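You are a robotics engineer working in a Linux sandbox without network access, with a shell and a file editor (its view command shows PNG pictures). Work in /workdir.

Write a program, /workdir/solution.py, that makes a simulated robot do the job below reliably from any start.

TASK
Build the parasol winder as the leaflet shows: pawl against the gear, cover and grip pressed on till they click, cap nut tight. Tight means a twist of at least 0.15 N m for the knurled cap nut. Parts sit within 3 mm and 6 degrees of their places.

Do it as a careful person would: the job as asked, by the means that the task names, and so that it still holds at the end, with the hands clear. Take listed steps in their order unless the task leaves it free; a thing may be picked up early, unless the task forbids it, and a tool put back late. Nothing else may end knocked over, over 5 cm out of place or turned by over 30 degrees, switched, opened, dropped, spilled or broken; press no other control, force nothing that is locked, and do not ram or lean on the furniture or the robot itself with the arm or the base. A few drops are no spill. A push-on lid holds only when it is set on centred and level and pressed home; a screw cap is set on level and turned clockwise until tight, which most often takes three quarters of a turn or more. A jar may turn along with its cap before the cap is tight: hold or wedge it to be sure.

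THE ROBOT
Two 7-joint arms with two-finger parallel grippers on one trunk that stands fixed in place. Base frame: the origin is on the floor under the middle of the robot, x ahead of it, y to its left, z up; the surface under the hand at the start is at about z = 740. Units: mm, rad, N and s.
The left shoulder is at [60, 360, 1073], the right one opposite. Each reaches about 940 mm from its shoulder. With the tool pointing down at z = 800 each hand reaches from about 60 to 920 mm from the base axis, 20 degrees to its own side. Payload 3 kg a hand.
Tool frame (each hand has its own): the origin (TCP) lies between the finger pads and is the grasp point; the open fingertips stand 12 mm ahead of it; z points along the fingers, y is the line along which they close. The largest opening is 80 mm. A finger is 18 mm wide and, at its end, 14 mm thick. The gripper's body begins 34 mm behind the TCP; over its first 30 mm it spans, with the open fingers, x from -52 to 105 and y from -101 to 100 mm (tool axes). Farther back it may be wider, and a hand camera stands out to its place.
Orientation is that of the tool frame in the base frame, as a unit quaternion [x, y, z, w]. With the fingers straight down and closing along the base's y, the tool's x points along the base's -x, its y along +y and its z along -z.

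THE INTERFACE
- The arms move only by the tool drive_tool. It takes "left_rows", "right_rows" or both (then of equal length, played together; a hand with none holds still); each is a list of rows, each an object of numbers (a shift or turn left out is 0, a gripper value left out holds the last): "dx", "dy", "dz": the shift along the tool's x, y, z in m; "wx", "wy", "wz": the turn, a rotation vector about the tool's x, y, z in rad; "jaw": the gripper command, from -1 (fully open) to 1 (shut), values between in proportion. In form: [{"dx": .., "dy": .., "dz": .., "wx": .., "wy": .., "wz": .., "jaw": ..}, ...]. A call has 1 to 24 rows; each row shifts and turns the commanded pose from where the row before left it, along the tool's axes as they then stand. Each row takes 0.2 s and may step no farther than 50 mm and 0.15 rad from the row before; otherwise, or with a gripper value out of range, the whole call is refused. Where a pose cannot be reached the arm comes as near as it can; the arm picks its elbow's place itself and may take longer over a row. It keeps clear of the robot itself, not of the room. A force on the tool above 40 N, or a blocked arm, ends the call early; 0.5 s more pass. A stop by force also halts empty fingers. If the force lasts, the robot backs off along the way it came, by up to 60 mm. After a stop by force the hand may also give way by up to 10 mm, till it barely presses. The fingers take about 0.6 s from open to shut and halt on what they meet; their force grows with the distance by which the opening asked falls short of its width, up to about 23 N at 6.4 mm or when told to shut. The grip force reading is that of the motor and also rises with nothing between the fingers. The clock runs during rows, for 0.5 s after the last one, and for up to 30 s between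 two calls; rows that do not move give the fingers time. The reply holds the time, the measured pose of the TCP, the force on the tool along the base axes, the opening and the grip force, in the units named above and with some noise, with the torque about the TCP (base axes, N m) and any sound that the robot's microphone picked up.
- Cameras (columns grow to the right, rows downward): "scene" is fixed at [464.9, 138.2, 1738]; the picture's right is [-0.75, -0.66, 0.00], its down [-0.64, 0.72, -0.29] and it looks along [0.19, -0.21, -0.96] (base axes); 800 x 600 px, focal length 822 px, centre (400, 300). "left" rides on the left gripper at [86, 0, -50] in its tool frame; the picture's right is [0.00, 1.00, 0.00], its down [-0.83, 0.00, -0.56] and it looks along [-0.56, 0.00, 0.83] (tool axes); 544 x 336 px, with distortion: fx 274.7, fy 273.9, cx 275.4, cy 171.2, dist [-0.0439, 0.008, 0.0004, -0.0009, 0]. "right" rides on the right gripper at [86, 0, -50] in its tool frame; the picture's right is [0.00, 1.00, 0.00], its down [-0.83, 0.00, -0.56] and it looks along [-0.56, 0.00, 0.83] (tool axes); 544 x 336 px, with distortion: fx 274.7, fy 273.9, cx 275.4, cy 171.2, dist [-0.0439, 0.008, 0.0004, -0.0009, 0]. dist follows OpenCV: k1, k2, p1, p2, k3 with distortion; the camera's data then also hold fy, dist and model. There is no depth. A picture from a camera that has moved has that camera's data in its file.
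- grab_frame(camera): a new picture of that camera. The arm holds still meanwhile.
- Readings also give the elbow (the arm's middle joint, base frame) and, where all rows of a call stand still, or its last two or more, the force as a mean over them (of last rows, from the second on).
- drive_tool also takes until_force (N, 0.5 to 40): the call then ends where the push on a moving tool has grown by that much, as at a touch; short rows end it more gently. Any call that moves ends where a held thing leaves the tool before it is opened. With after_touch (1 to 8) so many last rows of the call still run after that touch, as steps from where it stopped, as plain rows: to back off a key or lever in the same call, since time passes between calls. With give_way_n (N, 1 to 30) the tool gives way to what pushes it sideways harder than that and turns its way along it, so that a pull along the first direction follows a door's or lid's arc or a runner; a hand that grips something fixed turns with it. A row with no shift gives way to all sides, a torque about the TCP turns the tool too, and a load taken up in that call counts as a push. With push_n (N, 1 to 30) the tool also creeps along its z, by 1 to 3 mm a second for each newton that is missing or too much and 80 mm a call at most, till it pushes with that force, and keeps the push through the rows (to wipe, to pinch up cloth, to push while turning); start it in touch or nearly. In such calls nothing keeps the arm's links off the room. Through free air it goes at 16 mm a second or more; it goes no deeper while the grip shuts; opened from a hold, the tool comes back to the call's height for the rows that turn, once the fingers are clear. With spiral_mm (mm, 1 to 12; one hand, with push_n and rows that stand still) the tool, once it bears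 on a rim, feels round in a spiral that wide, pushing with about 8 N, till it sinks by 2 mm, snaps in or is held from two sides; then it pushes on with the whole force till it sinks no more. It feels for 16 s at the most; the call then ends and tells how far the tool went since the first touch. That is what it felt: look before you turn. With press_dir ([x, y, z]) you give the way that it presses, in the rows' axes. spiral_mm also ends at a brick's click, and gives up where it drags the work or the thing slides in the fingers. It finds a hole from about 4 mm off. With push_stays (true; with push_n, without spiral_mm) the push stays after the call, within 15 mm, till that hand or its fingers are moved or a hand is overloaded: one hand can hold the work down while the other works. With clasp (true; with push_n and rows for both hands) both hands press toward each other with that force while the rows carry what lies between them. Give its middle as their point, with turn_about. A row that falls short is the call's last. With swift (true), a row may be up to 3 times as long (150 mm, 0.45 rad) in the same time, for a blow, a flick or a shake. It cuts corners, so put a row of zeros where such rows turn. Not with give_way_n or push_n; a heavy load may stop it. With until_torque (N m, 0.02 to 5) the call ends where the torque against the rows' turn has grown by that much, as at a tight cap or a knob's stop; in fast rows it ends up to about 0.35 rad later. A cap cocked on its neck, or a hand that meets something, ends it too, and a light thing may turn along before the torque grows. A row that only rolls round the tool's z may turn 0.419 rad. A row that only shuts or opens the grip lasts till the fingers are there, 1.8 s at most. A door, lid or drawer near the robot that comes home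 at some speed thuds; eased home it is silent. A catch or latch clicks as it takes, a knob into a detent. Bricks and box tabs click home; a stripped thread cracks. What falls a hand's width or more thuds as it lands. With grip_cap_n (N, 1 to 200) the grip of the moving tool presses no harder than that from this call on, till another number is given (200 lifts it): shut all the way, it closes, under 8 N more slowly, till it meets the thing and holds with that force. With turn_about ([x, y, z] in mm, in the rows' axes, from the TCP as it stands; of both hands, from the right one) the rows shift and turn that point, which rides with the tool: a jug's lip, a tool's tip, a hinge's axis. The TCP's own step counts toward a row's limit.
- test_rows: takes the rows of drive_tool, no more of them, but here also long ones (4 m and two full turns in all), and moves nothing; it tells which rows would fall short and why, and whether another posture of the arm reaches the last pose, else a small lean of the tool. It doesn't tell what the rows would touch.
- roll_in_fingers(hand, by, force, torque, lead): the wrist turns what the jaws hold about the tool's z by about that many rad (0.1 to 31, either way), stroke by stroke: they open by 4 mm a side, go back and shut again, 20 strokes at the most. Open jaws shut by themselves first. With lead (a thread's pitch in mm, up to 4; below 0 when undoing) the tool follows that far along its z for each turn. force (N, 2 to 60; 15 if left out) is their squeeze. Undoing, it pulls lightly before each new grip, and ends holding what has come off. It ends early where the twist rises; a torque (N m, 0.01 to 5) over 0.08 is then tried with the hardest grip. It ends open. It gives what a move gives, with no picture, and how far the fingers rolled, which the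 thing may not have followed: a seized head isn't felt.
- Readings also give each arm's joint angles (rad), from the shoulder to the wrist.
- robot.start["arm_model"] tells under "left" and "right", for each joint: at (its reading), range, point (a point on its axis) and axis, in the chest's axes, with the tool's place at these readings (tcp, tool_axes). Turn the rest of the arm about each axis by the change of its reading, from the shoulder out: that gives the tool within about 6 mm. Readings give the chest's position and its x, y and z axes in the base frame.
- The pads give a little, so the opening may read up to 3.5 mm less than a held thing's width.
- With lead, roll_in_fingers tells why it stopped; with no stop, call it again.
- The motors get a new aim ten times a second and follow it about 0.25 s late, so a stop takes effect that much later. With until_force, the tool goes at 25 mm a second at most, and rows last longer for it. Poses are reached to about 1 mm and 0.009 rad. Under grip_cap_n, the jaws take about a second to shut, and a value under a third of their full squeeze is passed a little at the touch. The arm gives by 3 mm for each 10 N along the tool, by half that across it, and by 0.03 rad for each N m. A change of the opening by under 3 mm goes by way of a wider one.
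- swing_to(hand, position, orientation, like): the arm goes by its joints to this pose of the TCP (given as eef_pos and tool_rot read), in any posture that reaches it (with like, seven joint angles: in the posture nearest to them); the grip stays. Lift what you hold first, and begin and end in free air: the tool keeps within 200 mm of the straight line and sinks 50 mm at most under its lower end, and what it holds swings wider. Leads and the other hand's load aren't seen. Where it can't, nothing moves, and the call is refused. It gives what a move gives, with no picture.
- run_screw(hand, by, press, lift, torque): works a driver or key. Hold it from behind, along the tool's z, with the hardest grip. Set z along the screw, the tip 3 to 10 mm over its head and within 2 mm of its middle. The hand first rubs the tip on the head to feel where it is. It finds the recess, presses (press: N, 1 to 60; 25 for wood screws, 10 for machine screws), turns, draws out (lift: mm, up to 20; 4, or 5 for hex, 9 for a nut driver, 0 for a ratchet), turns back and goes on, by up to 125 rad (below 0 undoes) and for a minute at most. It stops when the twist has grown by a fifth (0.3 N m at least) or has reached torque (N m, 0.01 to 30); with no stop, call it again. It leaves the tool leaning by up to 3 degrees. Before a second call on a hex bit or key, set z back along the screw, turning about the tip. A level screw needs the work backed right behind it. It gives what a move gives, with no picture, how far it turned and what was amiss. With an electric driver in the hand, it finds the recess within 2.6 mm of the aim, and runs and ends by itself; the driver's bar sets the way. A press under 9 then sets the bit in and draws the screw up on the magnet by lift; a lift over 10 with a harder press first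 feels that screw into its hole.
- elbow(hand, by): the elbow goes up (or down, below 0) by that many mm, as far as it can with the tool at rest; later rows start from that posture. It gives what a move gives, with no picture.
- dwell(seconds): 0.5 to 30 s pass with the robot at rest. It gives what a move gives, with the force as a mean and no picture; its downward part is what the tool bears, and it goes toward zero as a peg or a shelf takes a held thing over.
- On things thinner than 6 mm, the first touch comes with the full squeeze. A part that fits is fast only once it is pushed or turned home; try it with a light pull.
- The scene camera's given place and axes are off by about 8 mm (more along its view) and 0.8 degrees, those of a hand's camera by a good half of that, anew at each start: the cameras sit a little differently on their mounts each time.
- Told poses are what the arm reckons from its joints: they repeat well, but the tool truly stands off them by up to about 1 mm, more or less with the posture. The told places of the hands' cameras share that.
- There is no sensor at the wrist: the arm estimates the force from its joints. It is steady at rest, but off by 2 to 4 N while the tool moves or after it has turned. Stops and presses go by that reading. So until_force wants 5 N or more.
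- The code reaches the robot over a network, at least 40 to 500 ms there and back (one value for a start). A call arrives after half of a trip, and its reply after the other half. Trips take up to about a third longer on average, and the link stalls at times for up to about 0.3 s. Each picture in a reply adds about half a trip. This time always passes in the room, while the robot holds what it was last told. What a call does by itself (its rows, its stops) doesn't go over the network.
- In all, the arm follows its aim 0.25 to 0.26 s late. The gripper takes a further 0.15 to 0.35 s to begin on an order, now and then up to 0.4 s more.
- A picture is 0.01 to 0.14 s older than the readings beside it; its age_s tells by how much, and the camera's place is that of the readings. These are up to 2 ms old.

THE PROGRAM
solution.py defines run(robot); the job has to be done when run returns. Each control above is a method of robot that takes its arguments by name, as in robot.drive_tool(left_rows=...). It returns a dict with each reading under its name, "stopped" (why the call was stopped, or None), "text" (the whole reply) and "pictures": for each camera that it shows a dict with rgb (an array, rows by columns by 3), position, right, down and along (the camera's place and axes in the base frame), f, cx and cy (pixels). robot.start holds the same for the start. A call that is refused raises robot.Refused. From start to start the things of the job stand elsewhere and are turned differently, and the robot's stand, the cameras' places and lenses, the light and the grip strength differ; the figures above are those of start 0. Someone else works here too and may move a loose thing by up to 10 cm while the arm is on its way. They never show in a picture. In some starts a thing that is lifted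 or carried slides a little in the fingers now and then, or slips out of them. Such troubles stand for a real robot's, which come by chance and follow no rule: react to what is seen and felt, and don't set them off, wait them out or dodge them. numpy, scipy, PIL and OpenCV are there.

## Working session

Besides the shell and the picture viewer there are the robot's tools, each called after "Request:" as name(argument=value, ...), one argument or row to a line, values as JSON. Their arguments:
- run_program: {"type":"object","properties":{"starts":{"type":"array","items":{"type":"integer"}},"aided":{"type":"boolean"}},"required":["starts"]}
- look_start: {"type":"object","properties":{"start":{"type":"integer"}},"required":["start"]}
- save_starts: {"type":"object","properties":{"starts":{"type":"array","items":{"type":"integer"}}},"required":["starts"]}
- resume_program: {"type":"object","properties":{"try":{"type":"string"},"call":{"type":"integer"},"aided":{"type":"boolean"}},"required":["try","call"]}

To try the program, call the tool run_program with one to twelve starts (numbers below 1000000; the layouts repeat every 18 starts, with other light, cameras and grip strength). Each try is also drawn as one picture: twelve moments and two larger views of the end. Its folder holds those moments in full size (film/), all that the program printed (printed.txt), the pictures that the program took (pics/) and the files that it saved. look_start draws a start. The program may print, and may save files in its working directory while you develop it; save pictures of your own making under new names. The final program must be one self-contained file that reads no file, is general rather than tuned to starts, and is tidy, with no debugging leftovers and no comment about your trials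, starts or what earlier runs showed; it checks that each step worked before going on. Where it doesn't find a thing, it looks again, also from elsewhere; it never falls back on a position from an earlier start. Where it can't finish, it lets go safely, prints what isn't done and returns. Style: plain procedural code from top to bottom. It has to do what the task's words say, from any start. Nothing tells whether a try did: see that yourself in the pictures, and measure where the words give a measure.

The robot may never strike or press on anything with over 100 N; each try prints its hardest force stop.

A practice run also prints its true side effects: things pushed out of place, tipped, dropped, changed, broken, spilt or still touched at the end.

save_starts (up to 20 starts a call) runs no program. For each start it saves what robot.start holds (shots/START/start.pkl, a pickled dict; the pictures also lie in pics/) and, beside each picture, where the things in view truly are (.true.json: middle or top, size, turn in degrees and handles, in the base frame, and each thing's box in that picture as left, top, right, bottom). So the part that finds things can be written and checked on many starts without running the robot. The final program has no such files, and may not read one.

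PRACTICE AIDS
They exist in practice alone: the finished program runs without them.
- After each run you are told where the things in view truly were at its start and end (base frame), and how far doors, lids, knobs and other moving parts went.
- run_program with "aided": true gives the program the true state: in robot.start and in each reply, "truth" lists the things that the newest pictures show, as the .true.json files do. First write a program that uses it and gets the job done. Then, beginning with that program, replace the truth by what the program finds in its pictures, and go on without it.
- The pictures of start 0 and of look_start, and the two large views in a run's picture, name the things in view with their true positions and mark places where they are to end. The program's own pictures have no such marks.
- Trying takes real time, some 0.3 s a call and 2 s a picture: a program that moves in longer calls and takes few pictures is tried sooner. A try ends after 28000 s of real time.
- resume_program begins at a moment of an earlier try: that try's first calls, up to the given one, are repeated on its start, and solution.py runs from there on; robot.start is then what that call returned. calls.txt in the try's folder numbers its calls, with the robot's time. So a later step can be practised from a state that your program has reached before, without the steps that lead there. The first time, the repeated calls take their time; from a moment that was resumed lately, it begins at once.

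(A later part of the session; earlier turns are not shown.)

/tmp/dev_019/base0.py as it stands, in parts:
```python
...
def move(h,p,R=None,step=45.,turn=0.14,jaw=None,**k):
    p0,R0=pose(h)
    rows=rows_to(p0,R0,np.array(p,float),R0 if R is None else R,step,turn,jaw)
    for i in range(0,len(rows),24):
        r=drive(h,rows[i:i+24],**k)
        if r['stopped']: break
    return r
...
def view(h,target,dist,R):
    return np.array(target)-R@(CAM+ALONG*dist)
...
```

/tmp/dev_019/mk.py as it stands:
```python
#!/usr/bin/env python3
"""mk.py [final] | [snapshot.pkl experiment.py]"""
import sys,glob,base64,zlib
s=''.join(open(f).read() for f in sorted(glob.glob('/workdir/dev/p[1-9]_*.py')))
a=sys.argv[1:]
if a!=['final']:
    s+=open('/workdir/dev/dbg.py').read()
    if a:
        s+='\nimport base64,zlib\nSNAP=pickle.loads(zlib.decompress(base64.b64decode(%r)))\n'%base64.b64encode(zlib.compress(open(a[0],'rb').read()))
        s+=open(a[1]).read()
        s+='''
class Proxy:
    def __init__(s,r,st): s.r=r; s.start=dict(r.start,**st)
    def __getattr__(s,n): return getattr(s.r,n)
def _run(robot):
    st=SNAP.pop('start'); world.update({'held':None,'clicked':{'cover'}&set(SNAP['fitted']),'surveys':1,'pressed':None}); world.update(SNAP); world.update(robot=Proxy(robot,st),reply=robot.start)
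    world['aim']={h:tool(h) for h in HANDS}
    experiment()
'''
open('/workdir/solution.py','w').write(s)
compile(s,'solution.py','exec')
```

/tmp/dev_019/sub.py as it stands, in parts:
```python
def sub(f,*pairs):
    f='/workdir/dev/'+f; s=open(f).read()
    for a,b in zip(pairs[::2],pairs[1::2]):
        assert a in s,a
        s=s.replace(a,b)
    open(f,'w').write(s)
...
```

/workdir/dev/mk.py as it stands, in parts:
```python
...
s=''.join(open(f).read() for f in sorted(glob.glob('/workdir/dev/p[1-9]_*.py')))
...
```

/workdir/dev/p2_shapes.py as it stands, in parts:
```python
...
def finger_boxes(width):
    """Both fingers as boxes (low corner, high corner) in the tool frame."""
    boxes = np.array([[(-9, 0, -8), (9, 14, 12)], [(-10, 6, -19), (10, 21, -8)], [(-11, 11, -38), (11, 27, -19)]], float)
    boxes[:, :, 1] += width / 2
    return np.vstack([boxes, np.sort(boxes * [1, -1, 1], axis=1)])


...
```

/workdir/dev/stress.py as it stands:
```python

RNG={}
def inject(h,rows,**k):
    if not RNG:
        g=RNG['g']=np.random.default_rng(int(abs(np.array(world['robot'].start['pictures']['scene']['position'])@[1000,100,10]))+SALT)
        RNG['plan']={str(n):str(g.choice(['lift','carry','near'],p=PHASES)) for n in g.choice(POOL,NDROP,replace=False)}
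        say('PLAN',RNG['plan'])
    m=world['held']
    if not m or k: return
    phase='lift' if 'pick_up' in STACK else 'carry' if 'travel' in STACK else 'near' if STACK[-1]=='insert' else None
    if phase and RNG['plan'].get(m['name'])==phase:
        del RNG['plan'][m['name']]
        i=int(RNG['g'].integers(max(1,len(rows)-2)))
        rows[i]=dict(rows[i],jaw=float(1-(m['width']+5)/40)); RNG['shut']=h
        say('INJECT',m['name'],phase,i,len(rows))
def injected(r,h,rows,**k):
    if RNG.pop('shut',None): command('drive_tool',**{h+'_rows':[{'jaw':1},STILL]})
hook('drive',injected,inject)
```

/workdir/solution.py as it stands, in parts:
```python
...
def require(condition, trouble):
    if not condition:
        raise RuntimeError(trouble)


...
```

```bash
cd /workdir && sed -n 1280,1670p solution.py
```

```text
    world["poses"][name] = pose
    if "spindle" in world["fitted"] and name not in ("nut", "grip"):
        world["poses"]["spindle"] = spindle_pose(views, pose if name == "gear" else None)
    return pose[2, 3] - seat[2, 3]


# ---------------------------------------------------------------- handling

def check_hold():
    move = world["held"]
    width = reading(move["hand"], "gripper_width")
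    if width < 0.8:
        world["held"] = None
    require(width >= 0.8 and (move["aside"] or abs(width - move["width"]) < 3), f"the {move['name']} slipped in or from the fingers")


def take_hold(move, force=200):
    """Closes the fingers on a part, after a last look whether it is still there."""
    hand, name = move["hand"], move["name"]
    take_turn(hand)
    pose = world["poses"][name]
    world["missed"].append(pose @ move["grasp"])
    open_to(hand, move["opening"])
    travel(hand, shift(z=45) @ pose @ move["grasp"])
    view, shape = look(hand), SHAPES[name]
    there = agreement([view], shape, refine([view], shape, pose, (1, 1, 0.3, 0.003, 0.003, 0.03)))
    require(there > 0.15, f"the {name} has moved")
    if not go(hand, pose @ move["grasp"], step=4, until_force=10):
        go(hand, shift(z=1) @ tool(hand))
    rest()
    require(norm((inv(pose @ move["grasp"]) @ tool(hand))[:3, 3]) < 4, f"something is in the way to the {name}")
    drive(hand, [{"jaw": 1}], grip_cap_n=min(force, 6))
    drive(hand, [{"jaw": 1}, STILL], grip_cap_n=force)
    width, least = reading(hand, "gripper_width"), 0.8 if move["aside"] else move["width"] - 4.5
    require(least < width < move["width"] + 2.5, f"the {name} was not grasped")
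    move["width"] = width
    world["missed"].pop()


def pick_up(move):
    take_hold(move)
    hand, source = move["hand"], world["poses"].pop(move["name"])
    move.update(source=source, held=inv(tool(hand)) @ source)
    require(go(hand, shift(z=25) @ world["aim"][hand], step=5, until_force=12), f"the {move['name']} did not come up")
    world["held"] = move
    go(hand, travel_pose(world["aim"][hand]), step=25)
    check_hold()


def let_go(hand):
    world["held"] = None
    open_to(hand, reading(hand, "gripper_width") + 7, grip_cap_n=200)
    rise(hand)


def put_down(move, goal):
    hand, name, pose = move["hand"], move["name"], goal @ inv(move["held"])
    travel(hand, shift(z=40) @ pose)
    go(hand, pose, step=2, until_force=7)
    let_go(hand)
    middle = carry(goal, SHAPES[name]["middle"])
    world["poses"][name] = set_down(name, turn(z=yaw_of(goal)) if tilt_of(goal) < 1.1 else goal, middle, ground(middle))


def tip_over(name):
    """Tips a part from its edge onto its foot with the shut fingertips; False if it lies otherwise or has no room."""
    pose, shape, cloud = world["poses"][name], SHAPES[name], obstacles(name)
    middle, face = carry(pose, shape["skin"].mean(0)), pose[:3, 2]
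    thickness, height = np.ptp(shape["corners"][:, 2]), np.ptp(carry(pose, shape["corners"])[:, 2])
    for hand, half_turn in product(HANDS, (0, np.pi)):
        start = hand_pose(middle + (thickness / 2 + 13) * face + (height / 2 + 3) * UP,
                          np.arctan2(face[1], face[0]) + half_turn)
        end = shift(*(thickness + 20) * (UP / 3 - face)) @ start
        if (abs(face[2]) < 0.2 and min(clearance(start, 0, cloud), clearance(end, 0, cloud)) > 10
                and can_get_to(hand, start, 0, cloud) and in_reach(hand, end)):
            take_turn(hand)
            open_to(hand, 1)
            travel(hand, shift(z=45) @ start)
            go(hand, start, end, step=3, until_force=8)
            rise(hand)
            middle = carry(pose, shape["middle"]) - (thickness + height) / 2 * face
            axes = turn(*np.pi / 2 * np.cross(face, UP)) @ frame(axes=pose[:3, :3])
            world["poses"][name] = set_down(name, axes, middle, ground(middle))
            return True
    return False


def clear_hands():
    """Puts a held part back where it came from, and opens and lifts both hands."""
    world["aim"] = {hand: tool(hand) for hand in HANDS}
    move = world["held"]
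    if move:
        move["aside"] = True
        try:
            rise(move["hand"])
            put_down(move, move["source"])
        except RuntimeError as trouble:
            print(f"The {move['name']} could not be put back: {trouble}.")
    for hand in HANDS:
        let_go(hand)


def target(name, goal):
    """A part's place, moved and turned to where the part that it goes into or onto was last seen."""
    if name in ("bush", "pawl"):
        return goal
    under, point = {"spindle": ("bush", (0, 0, 18)), "cover": ("spindle", (0, 0, 40)),
                    "grip": ("crank", (60.3, 0, 24))}.get(name, ("spindle", (0, 0, 74)))
    pose = world["poses"][under]
    x, y, _ = carry(pose, point) - goal[:3, 3]
    return shift(x, y) @ goal @ turn(z=(name in KEYED) * wrap(yaw_of(pose) - yaw_of(goal), np.pi / 3))


def press(hand, force, **options):
    drive(hand, [STILL] * 6, push_n=force, press_dir=(-tool(hand)[2, :3]).tolist(), **options)
    world["aim"][hand] = tool(hand)


def press_till_click(hand, name):
    for force in (6, 9, 12, 16):
        if name not in world["clicked"]:
            press(hand, force)
    return name in world["clicked"]


def take_aim(move, trial):
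    """The tool's pose that puts the held part at its place; later trials vary what the camera measures worst."""
    hand, name = move["hand"], move["name"]
    view = look(hand, True)
    check_hold()
    move["held"] = pose_in_hand(view, name, move["held"])
    if name == "grip":
        world["poses"]["crank"] = refine(
            [view], SHAPES["crank"], world["poses"]["crank"], (0.5, 1, 0.05, 0.001, 0.001, 0.03), (9, 7, 5, 4, 3, 2),
            [(SHAPES[name], view["tool"] @ move["held"])], world["poses"]["housing"][:3, :3])
    goal = target(name, move["goal"]) @ turn(z=0.12 * trial * (name in KEYED))
    return goal @ inv(view["tool"] @ move["held"]) @ tool(hand) @ shift(x=1.2 * trial * (name == "grip"))


def lower(hand, name, height):
    """Lowers the tool to a height, feeling round where the part catches; tells whether the part went home."""
    for _ in range(3):
        go(hand, at_height(world["aim"][hand], height - 2 * (SEATS[name][2] == 0)), step=2, until_force=7)
        check_hold()
        if name == "nut":  # It has taken the thread at the touch; a lift would pull the spindle up.
            return True
        caught = tool(hand)[2, 3] - height
        if caught > PROUD[name] and name not in world["clicked"]:
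            press(hand, 8, spiral_mm=3)
        if tool(hand)[2, 3] - height <= PROUD[name] or name in world["clicked"]:
            return name != "cover" or press_till_click(hand, name)
        if tool(hand)[2, 3] - height > caught - 1.5:
            break
    return False


def lower_gently(hand, name, height):
    """As lower, but with no feeling round: that would turn the crank away and lever the cover off."""
    for _ in range(3):
        go(hand, at_height(world["aim"][hand], height - 3), step=1, until_force=5)
        check_hold()
        if name in world["clicked"] or tool(hand)[2, 3] < height + 4:
            return press_till_click(hand, name)
        if tool(hand)[2, 3] > height + 10:
            break
    return False


def insert(move):
    """Brings a held part to its place; where it does not go on, the hand lifts it and aims anew."""
    hand, name = move["hand"], move["name"]
    _, entry, drop = SEATS[name]
    world["pressed"] = name
    travel(hand, shift(z=entry - drop + 14) @ target(name, move["goal"]) @ inv(move["held"]))
    for trial in (0, 1, -1, 2, -2, 3, -3):
        home = take_aim(move, trial)
        go(hand, shift(z=entry - drop + 4) @ home, step=3, spin=0.05)
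        if (lower_gently if name == "grip" else lower)(hand, name, home[2, 3]):
            return
        go(hand, at_height(world["aim"][hand], home[2, 3] + entry - drop + 14), step=3)
        require(name != "grip" or "cover" in world["clicked"], "the cover has sprung off")
    raise RuntimeError(f"the {name} does not go on")


# ---------------------------------------------------------------- the steps of the job

# In degrees: a part's turn on the housing, how closely it is set, and how far it may stray afterwards.
TURNS = {"spindle": (0, 3, 10), "pawl": (220.5, 1.5, 3.5), "crank": (0, 4, 8)}
NUT_LEAD = 1.25
# The twist on the crank, in N m, for each mm by which the hand that braces it gives way.
BRACE_STIFFNESS = 0.154


def next_move(name):
    """Measures a part from close by and plans its move; None if no hand gets at it."""
    pose, move = world["poses"][name], plan_move(name)
    hand = move["hand"] if move else nearer_hand(pose)
    yaw = wrist_yaw(hand, pose @ move["grasp"]) if move else 0
    require(locate(hand, name, yaw) > 0, f"the {name} is not where it was seen")
    return plan_move(name, [hand]) or plan_move(name)


def make_room(name, planner):
    """The move of a loose part that keeps a planner from moving this one, or None."""
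    other = in_the_way(name, planner)
    return other and (next_move(other) or plan_rough_move(other))


def is_fitted(hand, name):
    if inspect(hand, name) < PROUD[name]:
        world["fitted"].append(name)
    return name in world["fitted"]


def find_again(name):
    """Looks for a lost part at its place and all over the table, with the two hands by turns."""
    for hand in ("right", "left") * 2:
        if is_fitted(hand, name) or (name in world["poses"] and locate(hand, name, 0)) or survey_for(name):
            return
    raise LookupError(f"the {name} was not found")


def fit(name):
    """Makes one move towards fitting a part; True once it sits at its place."""
    if name not in world["poses"]:
        find_again(name)
    if name in world["fitted"]:
        return True
    if name == "cover":
        turn_back("spindle", "gear")
        turn_back("pawl", "pawl")
    if name == "grip":
        require(click_home("cover") and turn_back("crank", "crank"), "the crank is not ready for the grip")
    move = next_move(name)
    if not move and name in ("pawl", "cover") and tip_over(name):
        return False
    move = move or make_room(name, plan_move) or plan_rough_move(name) or make_room(name, plan_rough_move)
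    require(move, f"no hand can get at the {name}")
    pick_up(move)
    if move["aside"]:
        put_down(move, move["goal"])
        return False
    insert(move)
    let_go(move["hand"])
    return is_fitted(move["hand"], name)


def click_home(name):
    """Unless the cover is known to be latched, presses it down with the fingertips astride the crank's place."""
    if name not in world["clicked"]:
        world["pressed"] = name
        take_turn("left")
        touch = world["poses"]["housing"] @ SEATS[name][0] @ hand_pose((21, 0, 42.6), 0, -0.15) @ shift(z=-12)
        open_to("left", 30)
        travel("left", shift(z=25) @ touch)
        go("left", shift(z=-3) @ touch, step=2, until_force=6)
        # A cover that bears the full push at its seat without a sound was latched already.
        if press_till_click("left", name) or tool("left")[2, 3] < touch[2, 3] + 3.5:
            world["clicked"].add(name)
        rise("left")
    return name in world["clicked"]


def swivel(name, pivot, angle):
    """Takes a fitted part lightly, turns it about an upright axis, and looks at it again."""
    goal = about(pivot, turn(z=angle)) @ world["poses"][name]
    step = inv(world["poses"][name]) @ goal
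    move = plan(name, HANDS, grasps(name, (0,)), lambda *_: [(goal, 0)])
    require(move, f"no hand can get at the {name}")
    take_hold(move, 5)
    go(move["hand"], world["aim"][move["hand"]] @ inv(move["grasp"]) @ step @ move["grasp"], step=1, spin=0.03)
    let_go(move["hand"])
    require(inspect(move["hand"], name) < PROUD[name], f"the {name} has left its place")


def turn_error(name):
    yaw = yaw_of(inv(world["poses"]["housing"]) @ world["poses"][name])
    return wrap(yaw - np.radians(TURNS[name][0]), 2 * np.pi / FOLDS[name])


def turn_into_place(name):
    """Turns the pawl against the gear, or spindle or crank so that the crank points along the housing."""
    if abs(turn_error(name)) < np.radians(TURNS[name][1]):
        return True
    swivel(name, world["poses"][name][:3, 3], -turn_error(name))
    return False


def turn_back(name, witness):
    """Turns a fitted part back if a new look at the witness shows it knocked round; tells whether that is seated."""
    seated = inspect("right", witness) < PROUD[witness]
    if seated and abs(turn_error(name)) > np.radians(TURNS[name][2]):
        persist(turn_into_place, name)
    return seated


def line_up(name):
    """Turns the crank by its grip till it points along the housing."""
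    housing = world["poses"]["housing"]
    aside = carry(inv(housing) @ world["poses"][name], SHAPES[name]["middle"])[1]
    if abs(aside) < 1.5:
        return True
    swivel(name, carry(housing, SEATS["crank"][0][:3, 3]), -aside / 60)
    return False


def brace_crank():
    """Closes the right hand round the crank's end, so that the spindle cannot turn along with the nut."""
    brace = world["housing"]["right"] @ hand_pose((48, 3.3, 119), np.pi, -1.0)
    take_turn("right")
    open_to("right", 45)
    travel("right", shift(z=40) @ brace)
    require(go("right", brace, step=4, until_force=10), "the crank cannot be braced")
    drive("right", [{"jaw": 1 - width / 40} for width in (35, 27, 22, 19, 16.5)])


def tighten(name):
    """Screws the nut down stroke by stroke with the left hand, till the bracing hand feels it tight."""
    turn_back("crank", "crank")
    height = inspect("left", name)
    require(height < PROUD[name], "the nut has left the spindle")
    seated = world["housing"]["left"] @ SEATS[name][0] @ hand_pose((0, 0, 14), 0.8)
    brace_crank()
    open_to("left", 38)
    travel("left", shift(z=height + 30) @ seated)
    require(go("left", shift(z=height) @ seated, step=4, until_force=10), "the nut cannot be reached")
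    twists, tight = [0, 0], False
    while len(twists) < 90 and not tight:
        if reading("left", "elbow")[1] > 380:
            command("elbow", hand="left", by=100)
        world["aim"]["left"] = tool("left")
        go("left", shift(z=max(height, -0.5)) @ seated)
        drive("left", [{"jaw": 1}, STILL], grip_cap_n=200)
        require(abs(reading("left", "gripper_width") - 25) < 2.5, "the nut was not grasped")
        slack = tool("right")[:3, 3]
        for _ in range(2):
            drive("left", [{"wz": np.pi / 25, "dz": NUT_LEAD / 50 / 1000}] * 5)
            twists.append(BRACE_STIFFNESS * (slack - tool("right")[:3, 3]) @ world["housing"]["right"][:3, 1])
            height -= NUT_LEAD / 10
            tight = twists[-1] > 0.27 or min(twists[-3:]) > 0.16
            if tight:
                break
        open_to("left", 38)
    world["aim"] = {hand: tool(hand) for hand in HANDS}
    rise("left")
    park("left")
    open_to("right", 45)
    rise("right")
    return inspect("right", name) < 1.5 and tight


STEPS = ((fit, "bush"), (fit, "spindle"), (turn_into_place, "spindle"), (fit, "spool"), (fit, "gear"),
         (fit, "pawl"), (turn_into_place, "pawl"), (fit, "spacer"), (fit, "cover"), (click_home, "cover"),
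         (fit, "crank"), (fit, "nut"), (tighten, "nut"), (fit, "grip"), (line_up, "grip"), (click_home, "cover"))


def persist(step, name):
    """Repeats a step until it tells that it is done."""
    for _ in range(15):
        try:
            if step(name):
                return
        except RuntimeError as trouble:
            print(f"Trying again: {trouble}.")
            clear_hands()
    raise RuntimeError("fifteen attempts failed")


def run(robot):
    world.update(robot=robot, reply=robot.start, mount=dict.fromkeys(HANDS, np.eye(4)), housing={}, poses={},
                 fitted=[], clicked=set(), pressed=None, held=None, missed=[], surveys=0, first_sight={})
    world["aim"] = {hand: tool(hand) for hand in HANDS}
    to_do = list(STEPS)
    try:
        find_parts(find_winder(), ORDER)
        while to_do:
            persist(*to_do[0])
            del to_do[0]
        print("The winder is built.")
    except (RuntimeError, LookupError) as trouble:
        left = ", ".join(f"{step.__name__.replace('_', ' ')} the {name}" for step, name in to_do)
        print(f"Stopped because {trouble}. Not done: {left}.")
    for hand in HANDS:
        try:
            park(hand)
        except RuntimeError as trouble:
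            print(f"Not parked: {trouble}.")
```

```bash
cd /workdir && awk 'length > 120 {print FILENAME": "FNR": "length": "$0}' dev/p[1-9]_*.py; grep -n "dbg\|stress\|open(\|pickle" solution.py; cat dev/mk.py; cat dev/sum; ls runs | tail -12
```

```text
dev/p2_shapes.py: 58: 121:     boxes = np.array([[(-9, 0, -8), (9, 14, 12)], [(-10, 6, -19), (10, 21, -8)], [(-11, 11, -38), (11, 27, -19)]], float)
dev/p3_vis.py: 129: 123:         view["maps"] = np.array([cv2.GaussianBlur(255 * view["free"] * c / (c + 4), (0, 0), 0.7) for c in clear], np.uint8)
dev/p5_find.py: 153: 126:             under = heights.take(np.add.outer(*(np.rint(steps).astype(int) @ stride for steps in (offsets, points - corner))))
dev/p8_hold.py: 10: 133:     require(width >= 0.8 and (move["aside"] or abs(width - move["width"]) < 3), f"the {move['name']} slipped in or from the fingers")
#!/usr/bin/env python3
"""mk.py [final] | [stress 'settings'] | [snapshot.pkl experiment.py]"""
import sys,glob,base64,zlib
s=''.join(open(f).read() for f in sorted(glob.glob('/workdir/dev/p[1-9]_*.py')))
a=sys.argv[1:]
if a!=['final']:
    s+=open('/workdir/dev/dbg.py').read()
    if a[:1]==['stress']:
        s+='\nSALT=0;NDROP=3;POOL=ORDER;PHASES=[.35,.3,.35]\n'+a[1]+open('/workdir/dev/stress.py').read()
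    elif a:
        s+='\nimport base64,zlib\nSNAP=pickle.loads(zlib.decompress(base64.b64decode(%r)))\n'%base64.b64encode(zlib.compress(open(a[0],'rb').read()))
        s+=open(a[1]).read()
        s+='''
class Proxy:
    def __init__(s,r,st): s.r=r; s.start=dict(r.start,**st)
    def __getattr__(s,n): return getattr(s.r,n)
def _run(robot):
    st=SNAP.pop('start'); world.update({'held':None,'clicked':{'cover'}&set(SNAP['fitted']),'surveys':1,'pressed':None,'first_sight':{},'missed':[]}); world.update(SNAP); world.update(robot=Proxy(robot,st),reply=robot.start)
    world['aim']={h:tool(h) for h in HANDS}
    experiment()
'''
open('/workdir/solution.py','w').write(s)
compile(s,'solution.py','exec')
#!/bin/bash
for d in runs/$1*; do r=$(basename $d); echo -n "## $r: "; dev/show $r | grep -a "INJECT\|Trying\|Stopped\|Not parked\|could not\|Traceback\|Error\|twists\|^END\|elbows\|pop\|crack\|out of reach\|blocked\|above 40" | sed -E 's/<(bush|spool|gear|spacer) [^>]*t[012]> //g; s/(twists [0-9]+) .*(( [-0-9.]+){3})$/\1 ..\2/; s/Trying again: the //; s/ slipped in or from the fingers./ fell/; s/INJECT ([a-z]+) ([a-z]+).*/*\2/; s/^# [0-9]+ .*(out of reach|blocked).*/\1/; s/^# ([0-9]+) (\[[^]]*\]).*(heard[^]]*).*/\1 \2 \3/; s/elbows //' | uniq -c | sed -E 's/^ *1 //; s/^ +//' | awk 'NR<18 || /^END|^Stopped/' | cut -c1-${2:-200} | paste -sd'|'; done
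031_start2
032_start38
033_start38
034_start2
035_start44
035_start45
035_start46
035_start47
035_start48
035_start49
035_start50
035_start51
```

```bash
cd /workdir/dev && cat sub.py && python3 - <<'EOF'
from sub import sub
sub('p2_shapes.py','''    boxes = np.array([[(-9, 0, -8), (9, 14, 12)], [(-10, 6, -19), (10, 21, -8)], [(-11, 11, -38), (11, 27, -19)]], float)
    boxes[:, :, 1] += width / 2
''','''    boxes = [[(-9, 0, -8), (9, 14, 12)], [(-10, 6, -19), (10, 21, -8)], [(-11, 11, -38), (11, 27, -19)]]
    boxes = np.array(boxes) + (0, width / 2, 0)
''')
sub('p3_vis.py','''        view["maps"] = np.array([cv2.GaussianBlur(255 * view["free"] * c / (c + 4), (0, 0), 0.7) for c in clear], np.uint8)
''','''        maps = [cv2.GaussianBlur(255 * view["free"] * edges / (edges + 4), (0, 0), 0.7) for edges in clear]
        view["maps"] = np.array(maps, np.uint8)
''')
sub('p5_find.py','''            under = heights.take(np.add.outer(*(np.rint(steps).astype(int) @ stride for steps in (offsets, points - corner))))
''','''            cells = [np.rint(steps).astype(int) @ stride for steps in (offsets, points - corner)]
            under = heights.take(np.add.outer(*cells))
''')
sub('p8_hold.py','''    require(width >= 0.8 and (move["aside"] or abs(width - move["width"]) < 3), f"the {move['name']} slipped in or from the fingers")
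''','''    require(width >= 0.8 and (move["aside"] or abs(width - move["width"]) < 3),
            f"the {move['name']} slipped in or from the fingers")
''')
EOF
cd /workdir && python3 dev/mk.py final && awk 'length > 120' solution.py | wc -l && python3 -c "
import solution as s
print(s.finger_boxes(10).dtype, s.finger_boxes(0).dtype, s.finger_boxes(10)[[0,3]])" && md5sum solution.py && cp solution.py dev/final_a.py
```

```text
def sub(f,*pairs):
    f='/workdir/dev/'+f; s=open(f).read()
    for a,b in zip(pairs[::2],pairs[1::2]):
        assert a in s,a
        s=s.replace(a,b)
    open(f,'w').write(s)
def redef(f,name,text):
    import re
    f='/workdir/dev/'+f; s=open(f).read(); a=s.index('def '+name+'('); m=re.search(r'\n\n\n(?=\S)',s[a:])
    open(f,'w').write(s[:a]+text.strip('\n')+(s[a+m.start():] if m else '\n'))
0
float64 float64 [[[ -9.   5.  -8.]
  [  9.  19.  12.]]

 [[ -9. -19.  -8.]
  [  9.  -5.  12.]]]
efb35e050b2a46618ab61d60441854cd  solution.py
```

Request:
run_program(
  starts=[52,53,54,55,56,57],
)

```text
start 52: the program ran to its end; ended at 2335 s after 1347 calls; force stops 0; side effects: none; picture: runs/036_start52/film.png
truly, at the start (base frame, mm): small white bush middle [723.0, -5.0, 760.0], turned 104.0 degrees; winder spindle middle [605.0, -337.0, 782.0], turned -118.0 degrees; cord spool middle [530.0, 233.0, 760.0], turned -109.0 degrees; brass ratchet gear middle [372.0, -133.0, 744.0], turned -18.0 degrees; spacer sleeve middle [533.0, 301.0, 747.0], turned -94.0 degrees; crank arm middle [751.0, -189.0, 765.0], turned -147.0 degrees; red pawl middle [664.0, -252.0, 755.0], turned -150.0 degrees; beige winder cover middle [687.0, 178.0, 772.0], turned -59.0 degrees; knurled cap nut middle [638.0, -167.0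, 759.0], turned 33.0 degrees; grey crank grip middle [763.0, -296.0, 770.0], turned 10.0 degrees; winder housing middle [610.0, -30.0, 798.0], turned -90.0 degrees; winder job board middle [645.0, -30.0, 755.0], turned -90.0 degrees
truly, at the end (base frame, mm): spacer sleeve middle [611.0, -12.0, 851.0], turned -107.0 degrees; crank arm middle [611.0, -41.0, 871.0], turned -91.0 degrees; beige winder cover middle [610.0, -30.0, 829.0], turned -91.0 degrees; knurled cap nut middle [611.0, -13.0, 882.0], turned 89.0 degrees; grey crank grip middle [610.0, -73.0, 886.0], turned -5.0 degrees
Trying again: the grip slipped in or from the fingers.
Trying again: the grip slipped in or from the fingers.
The winder is built.

start 53: the program ran to its end; ended at 2292 s after 1323 calls; force stops 0; side effects: none; picture: runs/036_start53/film.png
truly, at the start (base frame, mm): small white bush middle [694.0, -37.0, 760.0], turned 98.0 degrees; winder spindle middle [633.0, -282.0, 793.0], turned 35.0 degrees; cord spool middle [494.0, 20.0, 749.0], turned 13.0 degrees; brass ratchet gear middle [553.0, -361.0, 755.0], turned 168.0 degrees; spacer sleeve middle [556.0, 231.0, 752.0], turned 109.0 degrees; crank arm middle [495.0, -125.0, 760.0], turned -124.0 degrees; red pawl middle [684.0, -316.0, 755.0], turned -171.0 degrees; beige winder cover middle [712.0, 127.0, 772.0], turned -100.0 degrees; knurled cap nut middle [670.0, -218.0, 759.0], turned 81.0 degrees; grey crank grip middle [767.0, -278.0, 770.0], turned -74.0 degrees; winder housing middle [610.0, -80.0, 798.0], turned -90.0 degrees; winder job board middle [645.0, -80.0, 755.0], turned -90.0 degrees
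truly, at the end (base frame, mm): spacer sleeve middle [610.0, -61.0, 851.0], turned -5.0 degrees; crank arm middle [611.0, -90.0, 872.0], turned -90.0 degrees; beige winder cover middle [610.0, -80.0, 829.0], turned -90.0 degrees; knurled cap nut middle [611.0, -61.0, 882.0], turned 0.0 degrees; grey crank grip middle [611.0, -121.0, 887.0], turned -104.0 degrees; winder housing middle [610.0, -80.0, 798.0], turned -90.0 degrees
Trying again: the spool slipped in or from the fingers.
Trying again: the cover slipped in or from the fingers.
Trying again: the cover slipped in or from the fingers.
The winder is built.

start 54: the program ran to its end; ended at 2261 s after 1368 calls; force stops 0; side effects: none; picture: runs/036_start54/film.png
truly, at the start (base frame, mm): small white bush middle [522.0, 17.0, 750.0], turned -124.0 degrees; winder spindle middle [754.0, -345.0, 782.0], turned 22.0 degrees; cord spool middle [550.0, -54.0, 749.0], turned 117.0 degrees; brass ratchet gear middle [576.0, -304.0, 755.0], turned 22.0 degrees; spacer sleeve middle [697.0, 213.0, 758.0], turned -107.0 degrees; crank arm middle [804.0, -138.0, 765.0], turned 131.0 degrees; red pawl middle [680.0, -272.0, 755.0], turned 49.0 degrees; beige winder cover middle [802.0, 223.0, 772.0], turned -105.0 degrees; knurled cap nut middle [722.0, -191.0, 759.0], turned -134.0 degrees; grey crank grip middle [758.0, -280.0, 770.0], turned -2.0 degrees; winder housing middle [660.0, -30.0, 798.0], turned -90.0 degrees; winder job board middle [695.0, -30.0, 755.0], turned -90.0 degrees
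truly, at the end (base frame, mm): spacer sleeve middle [661.0, -11.0, 851.0], turned -108.0 degrees; crank arm middle [660.0, -40.0, 872.0], turned -90.0 degrees; beige winder cover middle [660.0, -30.0, 829.0], turned -90.0 degrees; knurled cap nut middle [660.0, -11.0, 882.0], turned -90.0 degrees; grey crank grip middle [660.0, -71.0, 887.0], turned -43.0 degrees
Trying again: the bush slipped in or from the fingers.
Trying again: the bush is not where it was seen.
Trying again: the nut slipped in or from the fingers.
The winder is built.

start 55: the program ran to its end; ended at 1512 s after 869 calls; force stops 0; side effects: none; picture: runs/036_start55/film.png
truly, at the start (base frame, mm): small white bush middle [546.0, 207.0, 760.0], turned -45.0 degrees; winder spindle middle [757.0, -5.0, 793.0], turned -45.0 degrees; cord spool middle [467.0, 104.0, 749.0], turned -20.0 degrees; brass ratchet gear middle [521.0, -266.0, 755.0], turned -52.0 degrees; spacer sleeve middle [619.0, 290.0, 747.0], turned 151.0 degrees; crank arm middle [575.0, -366.0, 760.0], turned -95.0 degrees; red pawl middle [707.0, -261.0, 755.0], turned -29.0 degrees; beige winder cover middle [728.0, 138.0, 772.0], turned 165.0 degrees; knurled cap nut middle [613.0, -208.0, 759.0], turned -35.0 degrees; grey crank grip middle [766.0, -242.0, 770.0], turned 36.0 degrees; winder housing middle [610.0, -30.0, 798.0], turned -90.0 degrees; winder job board middle [645.0, -30.0, 755.0], turned -90.0 degrees
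truly, at the end (base frame, mm): spacer sleeve middle [611.0, -11.0, 851.0], turned 136.0 degrees; crank arm middle [611.0, -40.0, 871.0], turned -91.0 degrees; beige winder cover middle [610.0, -29.0, 829.0], turned -90.0 degrees; knurled cap nut middle [611.0, -11.0, 882.0], turned 168.0 degrees; grey crank grip middle [610.0, -71.0, 886.0], turned -9.0 degrees
The winder is built.

start 56: the program ran to its end; ended at 2292 s after 1463 calls; force stops 0; side effects: none; picture: runs/036_start56/film.png
truly, at the start (base frame, mm): small white bush middle [713.0, 289.0, 749.0], turned -120.0 degrees; winder spindle middle [841.0, 31.0, 793.0], turned 101.0 degrees; cord spool middle [725.0, 211.0, 760.0], turned 124.0 degrees; brass ratchet gear middle [665.0, -275.0, 755.0], turned 90.0 degrees; spacer sleeve middle [610.0, -47.0, 751.0], turned 93.0 degrees; crank arm middle [840.0, -32.0, 765.0], turned -38.0 degrees; red pawl middle [798.0, -243.0, 755.0], turned -55.0 degrees; beige winder cover middle [851.0, 191.0, 772.0], turned -80.0 degrees; knurled cap nut middle [717.0, -219.0, 759.0], turned -150.0 degrees; grey crank grip middle [836.0, -309.0, 770.0], turned 178.0 degrees; winder housing middle [710.0, -30.0, 798.0], turned -90.0 degrees; winder job board middle [745.0, -30.0, 755.0], turned -90.0 degrees
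truly, at the end (base frame, mm): spacer sleeve middle [710.0, -11.0, 851.0], turned -85.0 degrees; crank arm middle [710.0, -40.0, 871.0], turned -90.0 degrees; beige winder cover middle [710.0, -30.0, 829.0], turned -90.0 degrees; knurled cap nut middle [710.0, -12.0, 882.0], turned 53.0 degrees; grey crank grip middle [710.0, -72.0, 886.0], turned 133.0 degrees
Trying again: the gear is not where it was seen.
Trying again: the pawl slipped in or from the fingers.
Trying again: the spacer slipped in or from the fingers.
The winder is built.

start 57: the program ran to its end; ended at 1611 s after 867 calls; force stops 0; side effects: none; picture: runs/036_start57/film.png
truly, at the start (base frame, mm): small white bush middle [508.0, 121.0, 749.0], turned 46.0 degrees; winder spindle middle [619.0, -249.0, 793.0], turned 84.0 degrees; cord spool middle [512.0, -1.0, 757.0], turned -58.0 degrees; brass ratchet gear middle [530.0, -176.0, 755.0], turned -152.0 degrees; spacer sleeve middle [530.0, 172.0, 758.0], turned 16.0 degrees; crank arm middle [712.0, -38.0, 765.0], turned -118.0 degrees; red pawl middle [655.0, -195.0, 755.0], turned 70.0 degrees; beige winder cover middle [739.0, 246.0, 772.0], turned 62.0 degrees; knurled cap nut middle [622.0, -129.0, 759.0], turned -170.0 degrees; grey crank grip middle [684.0, -263.0, 770.0], turned 110.0 degrees; winder housing middle [610.0, 20.0, 798.0], turned -90.0 degrees; winder job board middle [645.0, 20.0, 755.0], turned -90.0 degrees; winder leaflet middle [887.0, -48.0, 873.0], turned -89.0 degrees
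truly, at the end (base frame, mm): spacer sleeve middle [611.0, 39.0, 851.0], turned -71.0 degrees; crank arm middle [610.0, 10.0, 871.0], turned -91.0 degrees; beige winder cover middle [610.0, 21.0, 829.0], turned -90.0 degrees; knurled cap nut middle [611.0, 39.0, 882.0], turned 47.0 degrees; grey crank grip middle [610.0, -21.0, 886.0], turned 81.0 degrees
The winder is built.
```

View /workdir/runs/036_start52/film.png

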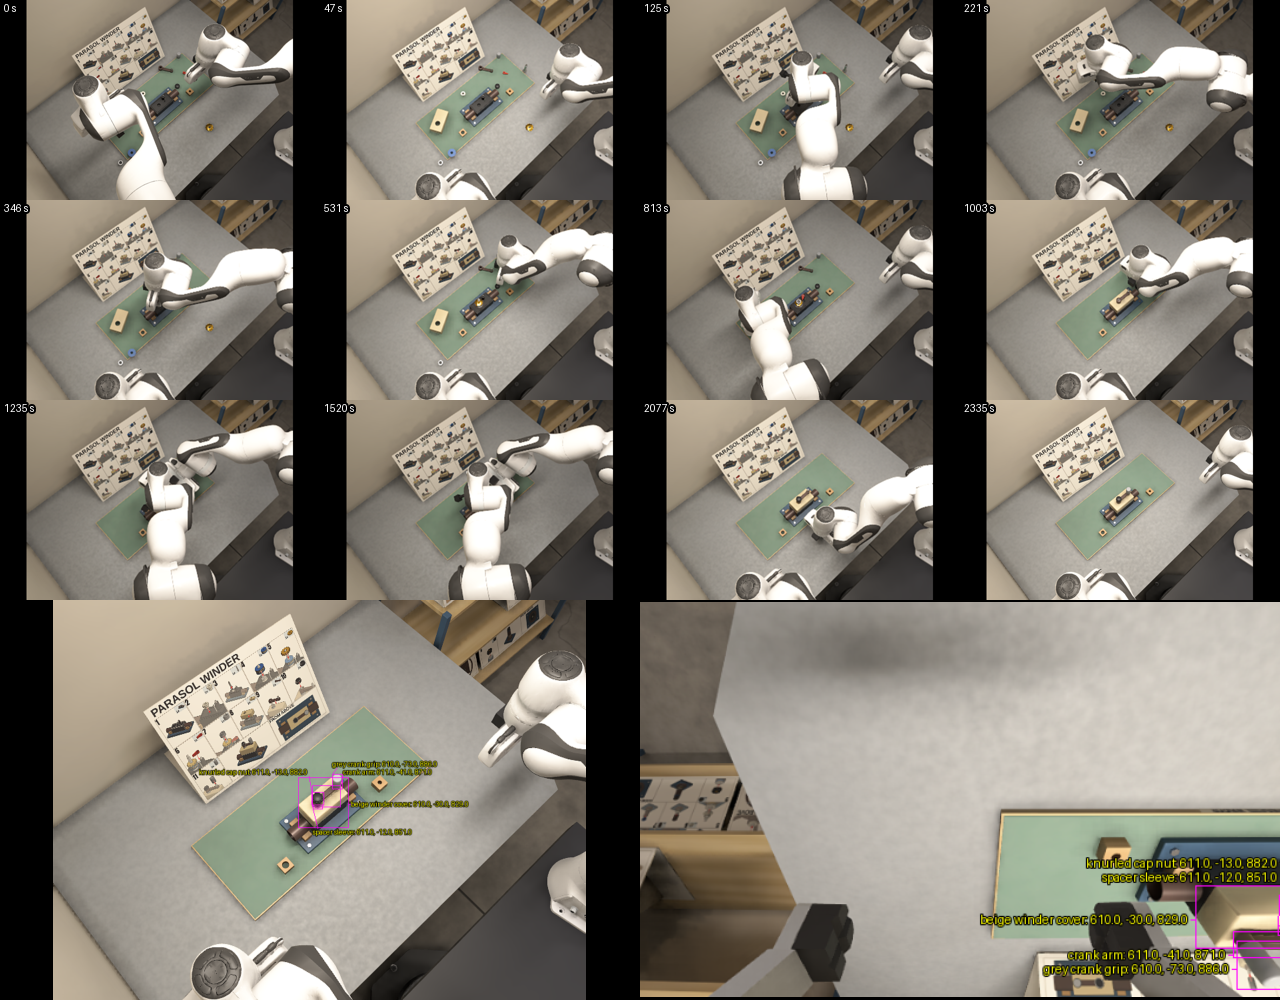

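```bash
cd /workdir && ls runs/036_start52 && cat dev/show && head -c 1500 runs/036_start52/calls.txt && for d in runs/036*; do echo "## $d"; grep -an "heard" $d/calls.txt | cut -c1-260; done
```

```text
calls.txt
film
film.png
pics
printed.txt
solution.py
#!/bin/bash
grep -v '^$' runs/$1/printed.txt | sed -E "s/stopped in row [0-9]+ \((left|right) hand\): //g; s/the force on the tool changed by as much as was asked[^']*/TOUCH/; s/it sank and bears again[^']*/SANK/; s/the (left|right) tool went since the first touch/went/; s/'//g"
1 1.5 s swing_to
2 2.9 s swing_to
3 4.6 s swing_to
4 6.2 s swing_to
5 7.4 s drive_tool
6 8.6 s dwell
7 8.9 s grab_frame
8 10.6 s swing_to
9 11.8 s drive_tool
10 13.1 s dwell
11 13.3 s grab_frame
12 15.2 s swing_to
13 16.3 s drive_tool
14 17.6 s dwell
15 17.9 s grab_frame
16 19.6 s swing_to
17 20.8 s drive_tool
18 22.1 s dwell
19 22.3 s grab_frame
20 23.9 s swing_to
21 25.1 s drive_tool
22 26.3 s dwell
23 26.6 s grab_frame
24 28.4 s swing_to
25 29.6 s drive_tool
26 30.8 s dwell
27 31.1 s grab_frame
28 33.0 s swing_to
29 34.1 s drive_tool
30 35.4 s dwell
31 35.6 s grab_frame
32 37.5 s swing_to
33 38.7 s drive_tool
34 40.0 s dwell
35 40.2 s grab_frame
36 42.0 s swing_to
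37 43.6 s swing_to
38 45.0 s swing_to
39 46.2 s drive_tool
40 47.4 s dwell
41 47.7 s grab_frame
42 49.4 s swing_to
43 50.6 s drive_tool
44 51.8 s dwell
45 52.1 s grab_frame
46 53.9 s swing_to
47 55.1 s drive_tool
48 56.4 s dwell
49 56.6 s grab_frame
50 58.4 s swing_to
51 59.6 s drive_tool
52 60.8 s dwell
53 61.1 s grab_frame
54 63.4 s swing_to
55 65.4 s drive_tool
56 66.6 s dwell
57 66.9 s grab_frame
58 68.7 s swing_to
59 69.9 s drive_tool
60 71.1 s dwell
61 71.4 s grab_frame
62 73.3 s swing_to
63 74.5 s drive_tool
64 75.7 s dwell
65 76.0 s grab_frame
66 77.7 s swing_to
67 78.9 s drive_tool
68 80.1 s dwell
69 80.4 s grab_frame
70 82.3 s swing_to
71 83.9 s swing_to
72 85.8 s swing_to
73 87.5 s swing_to
74 89.3 s swing_to
75 90.9 s drive_tool
76 92.2 s dwell
77 92.4 s grab_frame
78 94.1 s drive_tool
79 96.1 s swing## runs/036_start52
## runs/036_start53
## runs/036_start54
## runs/036_start55
## runs/036_start56
## runs/036_start57
```

Request:
run_program(
  starts=[58,59,60,61,62,63],
)

```text
start 58: the program ran to its end; ended at 1571 s after 932 calls; force stops 0; side effects: none; picture: runs/037_start58/film.png
truly, at the start (base frame, mm): small white bush middle [722.0, 236.0, 760.0], turned -96.0 degrees; winder spindle middle [501.0, 192.0, 782.0], turned 86.0 degrees; cord spool middle [490.0, 355.0, 749.0], turned -157.0 degrees; brass ratchet gear middle [508.0, -162.0, 751.0], turned -120.0 degrees; spacer sleeve middle [735.0, 278.0, 758.0], turned 172.0 degrees; crank arm middle [625.0, -244.0, 754.0], turned 179.0 degrees; red pawl middle [619.0, -139.0, 755.0], turned -75.0 degrees; beige winder cover middle [710.0, 154.0, 772.0], turned 89.0 degrees; knurled cap nut middle [609.0, -81.0, 759.0], turned 84.0 degrees; grey crank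 grip middle [753.0, -144.0, 770.0], turned -44.0 degrees; winder housing middle [610.0, 70.0, 798.0], turned -90.0 degrees; winder job board middle [645.0, 70.0, 755.0], turned -90.0 degrees
truly, at the end (base frame, mm): spacer sleeve middle [611.0, 89.0, 851.0], turned -155.0 degrees; crank arm middle [610.0, 60.0, 872.0], turned -91.0 degrees; beige winder cover middle [610.0, 70.0, 829.0], turned -90.0 degrees; knurled cap nut middle [611.0, 88.0, 882.0], turned 8.0 degrees; grey crank grip middle [609.0, 28.0, 887.0], turned -33.0 degrees; winder housing middle [610.0, 70.0, 798.0], turned -90.0 degrees
The winder is built.

start 59: the program ran to its end; ended at 1692 s after 1067 calls; force stops 0; side effects: none; picture: runs/037_start59/film.png
truly, at the start (base frame, mm): small white bush middle [776.0, -103.0, 760.0], turned 128.0 degrees; winder spindle middle [553.0, -254.0, 782.0], turned 166.0 degrees; cord spool middle [636.0, 279.0, 757.0], turned -96.0 degrees; brass ratchet gear middle [457.0, -176.0, 744.0], turned -173.0 degrees; spacer sleeve middle [830.0, -127.0, 752.0], turned -91.0 degrees; crank arm middle [802.0, -199.0, 765.0], turned 157.0 degrees; red pawl middle [675.0, -252.0, 755.0], turned -161.0 degrees; beige winder cover middle [786.0, 182.0, 772.0], turned 94.0 degrees; knurled cap nut middle [680.0, -165.0, 759.0], turned -143.0 degrees; grey crank grip middle [737.0, -286.0, 770.0], turned -155.0 degrees; winder housing middle [660.0, -30.0, 798.0], turned -90.0 degrees; winder job board middle [695.0, -30.0, 755.0], turned -90.0 degrees
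truly, at the end (base frame, mm): spacer sleeve middle [661.0, -12.0, 851.0], turned -22.0 degrees; crank arm middle [661.0, -40.0, 871.0], turned -90.0 degrees; beige winder cover middle [660.0, -30.0, 829.0], turned -90.0 degrees; knurled cap nut middle [661.0, -12.0, 882.0], turned 90.0 degrees; grey crank grip middle [660.0, -72.0, 886.0], turned 150.0 degrees
The winder is built.

start 60: the program ran to its end; ended at 2106 s after 1086 calls; force stops 0; side effects: none; picture: runs/037_start60/film.png
truly, at the start (base frame, mm): small white bush middle [526.0, 287.0, 760.0], turned 174.0 degrees; winder spindle middle [757.0, 3.0, 793.0], turned -30.0 degrees; cord spool middle [509.0, 104.0, 756.0], turned -34.0 degrees; brass ratchet gear middle [529.0, -243.0, 755.0], turned -32.0 degrees; spacer sleeve middle [696.0, 125.0, 758.0], turned -142.0 degrees; crank arm middle [706.0, -293.0, 761.0], turned -19.0 degrees; red pawl middle [642.0, -248.0, 755.0], turned 92.0 degrees; beige winder cover middle [673.0, 274.0, 772.0], turned -17.0 degrees; knurled cap nut middle [613.0, -142.0, 759.0], turned -134.0 degrees; grey crank grip middle [765.0, -210.0, 770.0], turned -19.0 degrees; winder housing middle [610.0, 20.0, 798.0], turned -90.0 degrees; winder job board middle [645.0, 20.0, 755.0], turned -90.0 degrees
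truly, at the end (base frame, mm): brass ratchet gear middle [610.0, 39.0, 840.0], turned -39.0 degrees; spacer sleeve middle [610.0, 39.0, 851.0], turned -106.0 degrees; crank arm middle [610.0, 11.0, 872.0], turned -92.0 degrees; beige winder cover middle [610.0, 21.0, 829.0], turned -91.0 degrees; knurled cap nut middle [611.0, 39.0, 882.0], turned 84.0 degrees; grey crank grip middle [609.0, -21.0, 887.0], turned -34.0 degrees
Trying again: the gear did not come up.
Trying again: the crank is not where it was seen.
The winder is built.

start 61: the program ran to its end; ended at 1405 s after 884 calls; force stops 0; side effects: none; picture: runs/037_start61/film.png
truly, at the start (base frame, mm): small white bush middle [686.0, 346.0, 749.0], turned 180.0 degrees; winder spindle middle [653.0, -324.0, 782.0], turned 86.0 degrees; cord spool middle [689.0, 293.0, 760.0], turned 122.0 degrees; brass ratchet gear middle [426.0, -156.0, 744.0], turned 108.0 degrees; spacer sleeve middle [774.0, -35.0, 758.0], turned -59.0 degrees; crank arm middle [768.0, 61.0, 765.0], turned -71.0 degrees; red pawl middle [696.0, -192.0, 755.0], turned 51.0 degrees; beige winder cover middle [791.0, 197.0, 772.0], turned 101.0 degrees; knurled cap nut middle [733.0, -137.0, 759.0], turned -28.0 degrees; grey crank grip middle [748.0, -203.0, 770.0], turned 140.0 degrees; winder housing middle [660.0, 20.0, 798.0], turned -90.0 degrees; winder job board middle [695.0, 20.0, 755.0], turned -90.0 degrees
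truly, at the end (base frame, mm): spacer sleeve middle [661.0, 38.0, 851.0], turned -114.0 degrees; crank arm middle [661.0, 10.0, 872.0], turned -91.0 degrees; beige winder cover middle [660.0, 20.0, 829.0], turned -90.0 degrees; knurled cap nut middle [661.0, 38.0, 882.0], turned -91.0 degrees; grey crank grip middle [661.0, -22.0, 887.0], turned -117.0 degrees
The winder is built.

start 62: the program ran to its end; ended at 1602 s after 937 calls; force stops 0; side effects: none; picture: runs/037_start62/film.png
truly, at the start (base frame, mm): small white bush middle [560.0, -198.0, 749.0], turned 99.0 degrees; winder spindle middle [749.0, -320.0, 793.0], turned -98.0 degrees; cord spool middle [670.0, 228.0, 757.0], turned -146.0 degrees; brass ratchet gear middle [567.0, -341.0, 754.0], turned -35.0 degrees; spacer sleeve middle [808.0, -94.0, 758.0], turned -23.0 degrees; crank arm middle [832.0, -375.0, 754.0], turned 94.0 degrees; red pawl middle [653.0, -276.0, 755.0], turned 154.0 degrees; beige winder cover middle [772.0, 39.0, 772.0], turned -91.0 degrees; knurled cap nut middle [700.0, -240.0, 759.0], turned 90.0 degrees; grey crank grip middle [792.0, -279.0, 770.0], turned -175.0 degrees; winder housing middle [660.0, -80.0, 798.0], turned -90.0 degrees; winder job board middle [695.0, -80.0, 755.0], turned -90.0 degrees
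truly, at the end (base frame, mm): spacer sleeve middle [661.0, -61.0, 851.0], turned 74.0 degrees; crank arm middle [660.0, -90.0, 871.0], turned -91.0 degrees; beige winder cover middle [660.0, -80.0, 829.0], turned -90.0 degrees; knurled cap nut middle [661.0, -62.0, 882.0], turned 51.0 degrees; grey crank grip middle [660.0, -122.0, 886.0], turned 133.0 degrees
The winder is built.

start 63: the program ran to its end; ended at 1487 s after 885 calls; force stops 0; side effects: none; picture: runs/037_start63/film.png
truly, at the start (base frame, mm): small white bush middle [779.0, 277.0, 749.0], turned -123.0 degrees; winder spindle middle [526.0, 150.0, 793.0], turned 93.0 degrees; cord spool middle [769.0, -11.0, 760.0], turned 100.0 degrees; brass ratchet gear middle [361.0, -80.0, 744.0], turned -73.0 degrees; spacer sleeve middle [509.0, 22.0, 752.0], turned -112.0 degrees; crank arm middle [481.0, -135.0, 754.0], turned -109.0 degrees; red pawl middle [634.0, -238.0, 755.0], turned 48.0 degrees; beige winder cover middle [742.0, 180.0, 772.0], turned -65.0 degrees; knurled cap nut middle [616.0, -140.0, 759.0], turned -64.0 degrees; grey crank grip middle [694.0, -207.0, 770.0], turned -85.0 degrees; winder housing middle [610.0, 20.0, 798.0], turned -90.0 degrees; winder job board middle [645.0, 20.0, 755.0], turned -90.0 degrees; winder leaflet middle [918.0, 13.0, 873.0], turned -86.0 degrees
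truly, at the end (base frame, mm): spacer sleeve middle [611.0, 40.0, 851.0], turned 5.0 degrees; crank arm middle [611.0, 11.0, 872.0], turned -91.0 degrees; beige winder cover middle [610.0, 21.0, 829.0], turned -90.0 degrees; knurled cap nut middle [611.0, 39.0, 882.0], turned 168.0 degrees; grey crank grip middle [610.0, -21.0, 887.0], turned -138.0 degrees
The winder is built.
```

```bash
cd /workdir && ls runs/037_start60/pics | head -8 && ls runs/037_start60/pics | wc -l && cat runs/037_start60/printed.txt && cat runs/037_start60/pics/$(ls runs/037_start60/pics | grep json | sed -n 20p) && cat dev/t18.py
```

```text
000_left.json
000_left.png
000_right.json
000_right.png
000_scene.json
000_scene.png
008_left.json
008_left.png
316
Trying again: the gear did not come up.
Trying again: the crank is not where it was seen.
The winder is built.
{"position": [540.6, -25.8, 924.4], "right": [-0.5617, 0.8274, 0.0035], "down": [0.6835, 0.4616, 0.5654], "along": [0.4661, 0.32, -0.8247], "f": 274.7, "cx": 275.4, "cy": 171.2, "fy": 273.9, "dist": [-0.0439, 0.008, 0.0004, -0.0009, 0], "model": "radial", "age_s": 0.039}exec(open('/workdir/dev/common.py').read())
for d in sorted(sum((glob.glob('/workdir/runs/'+a+'*') for a in sys.argv[1:]),[])):
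    run=os.path.basename(d)
    if not os.path.exists(d+'/shots.pkl'): continue
    S=shots(run); last=None; out=[]
    for p in S:
        t=true_of(p,'pawl'); g=true_of(p,'gear')
        if t and g and t['centre'][2]>830:
            k=(round((t['yaw']+90)%360),round((g['yaw']+90+15)%30-15))
            if p['part']=='pawl': out=[str(k)]
            elif last and k[0]!=last[0]: out.append(f"{p['tag'].split('/')[0][:5]} {p['part']} {k}")
            last=k
    J=pickle.load(open(d+'/joints.pkl','rb')); P=[p for p in S if p['part']=='cover' and 'held' in p]
    if P:
        p=P[-1]; js=[j for j in J if p['n']<j[0]<p['n']+4 and 'insert' in j[2]]; H=inv(p['poses']['housing'])
        out.append('spin %s'%carry(H@p['poses']['spindle'],(0,0,74))[:2].round(1)+' spacer %s'%carry(H@p['poses']['spacer'],(0,0,13))[:2].round(1)+' F %s'%(H[:3,:3]@js[-1][3][p['hand']][3]).round(0))
    print(run,*out,last)
```

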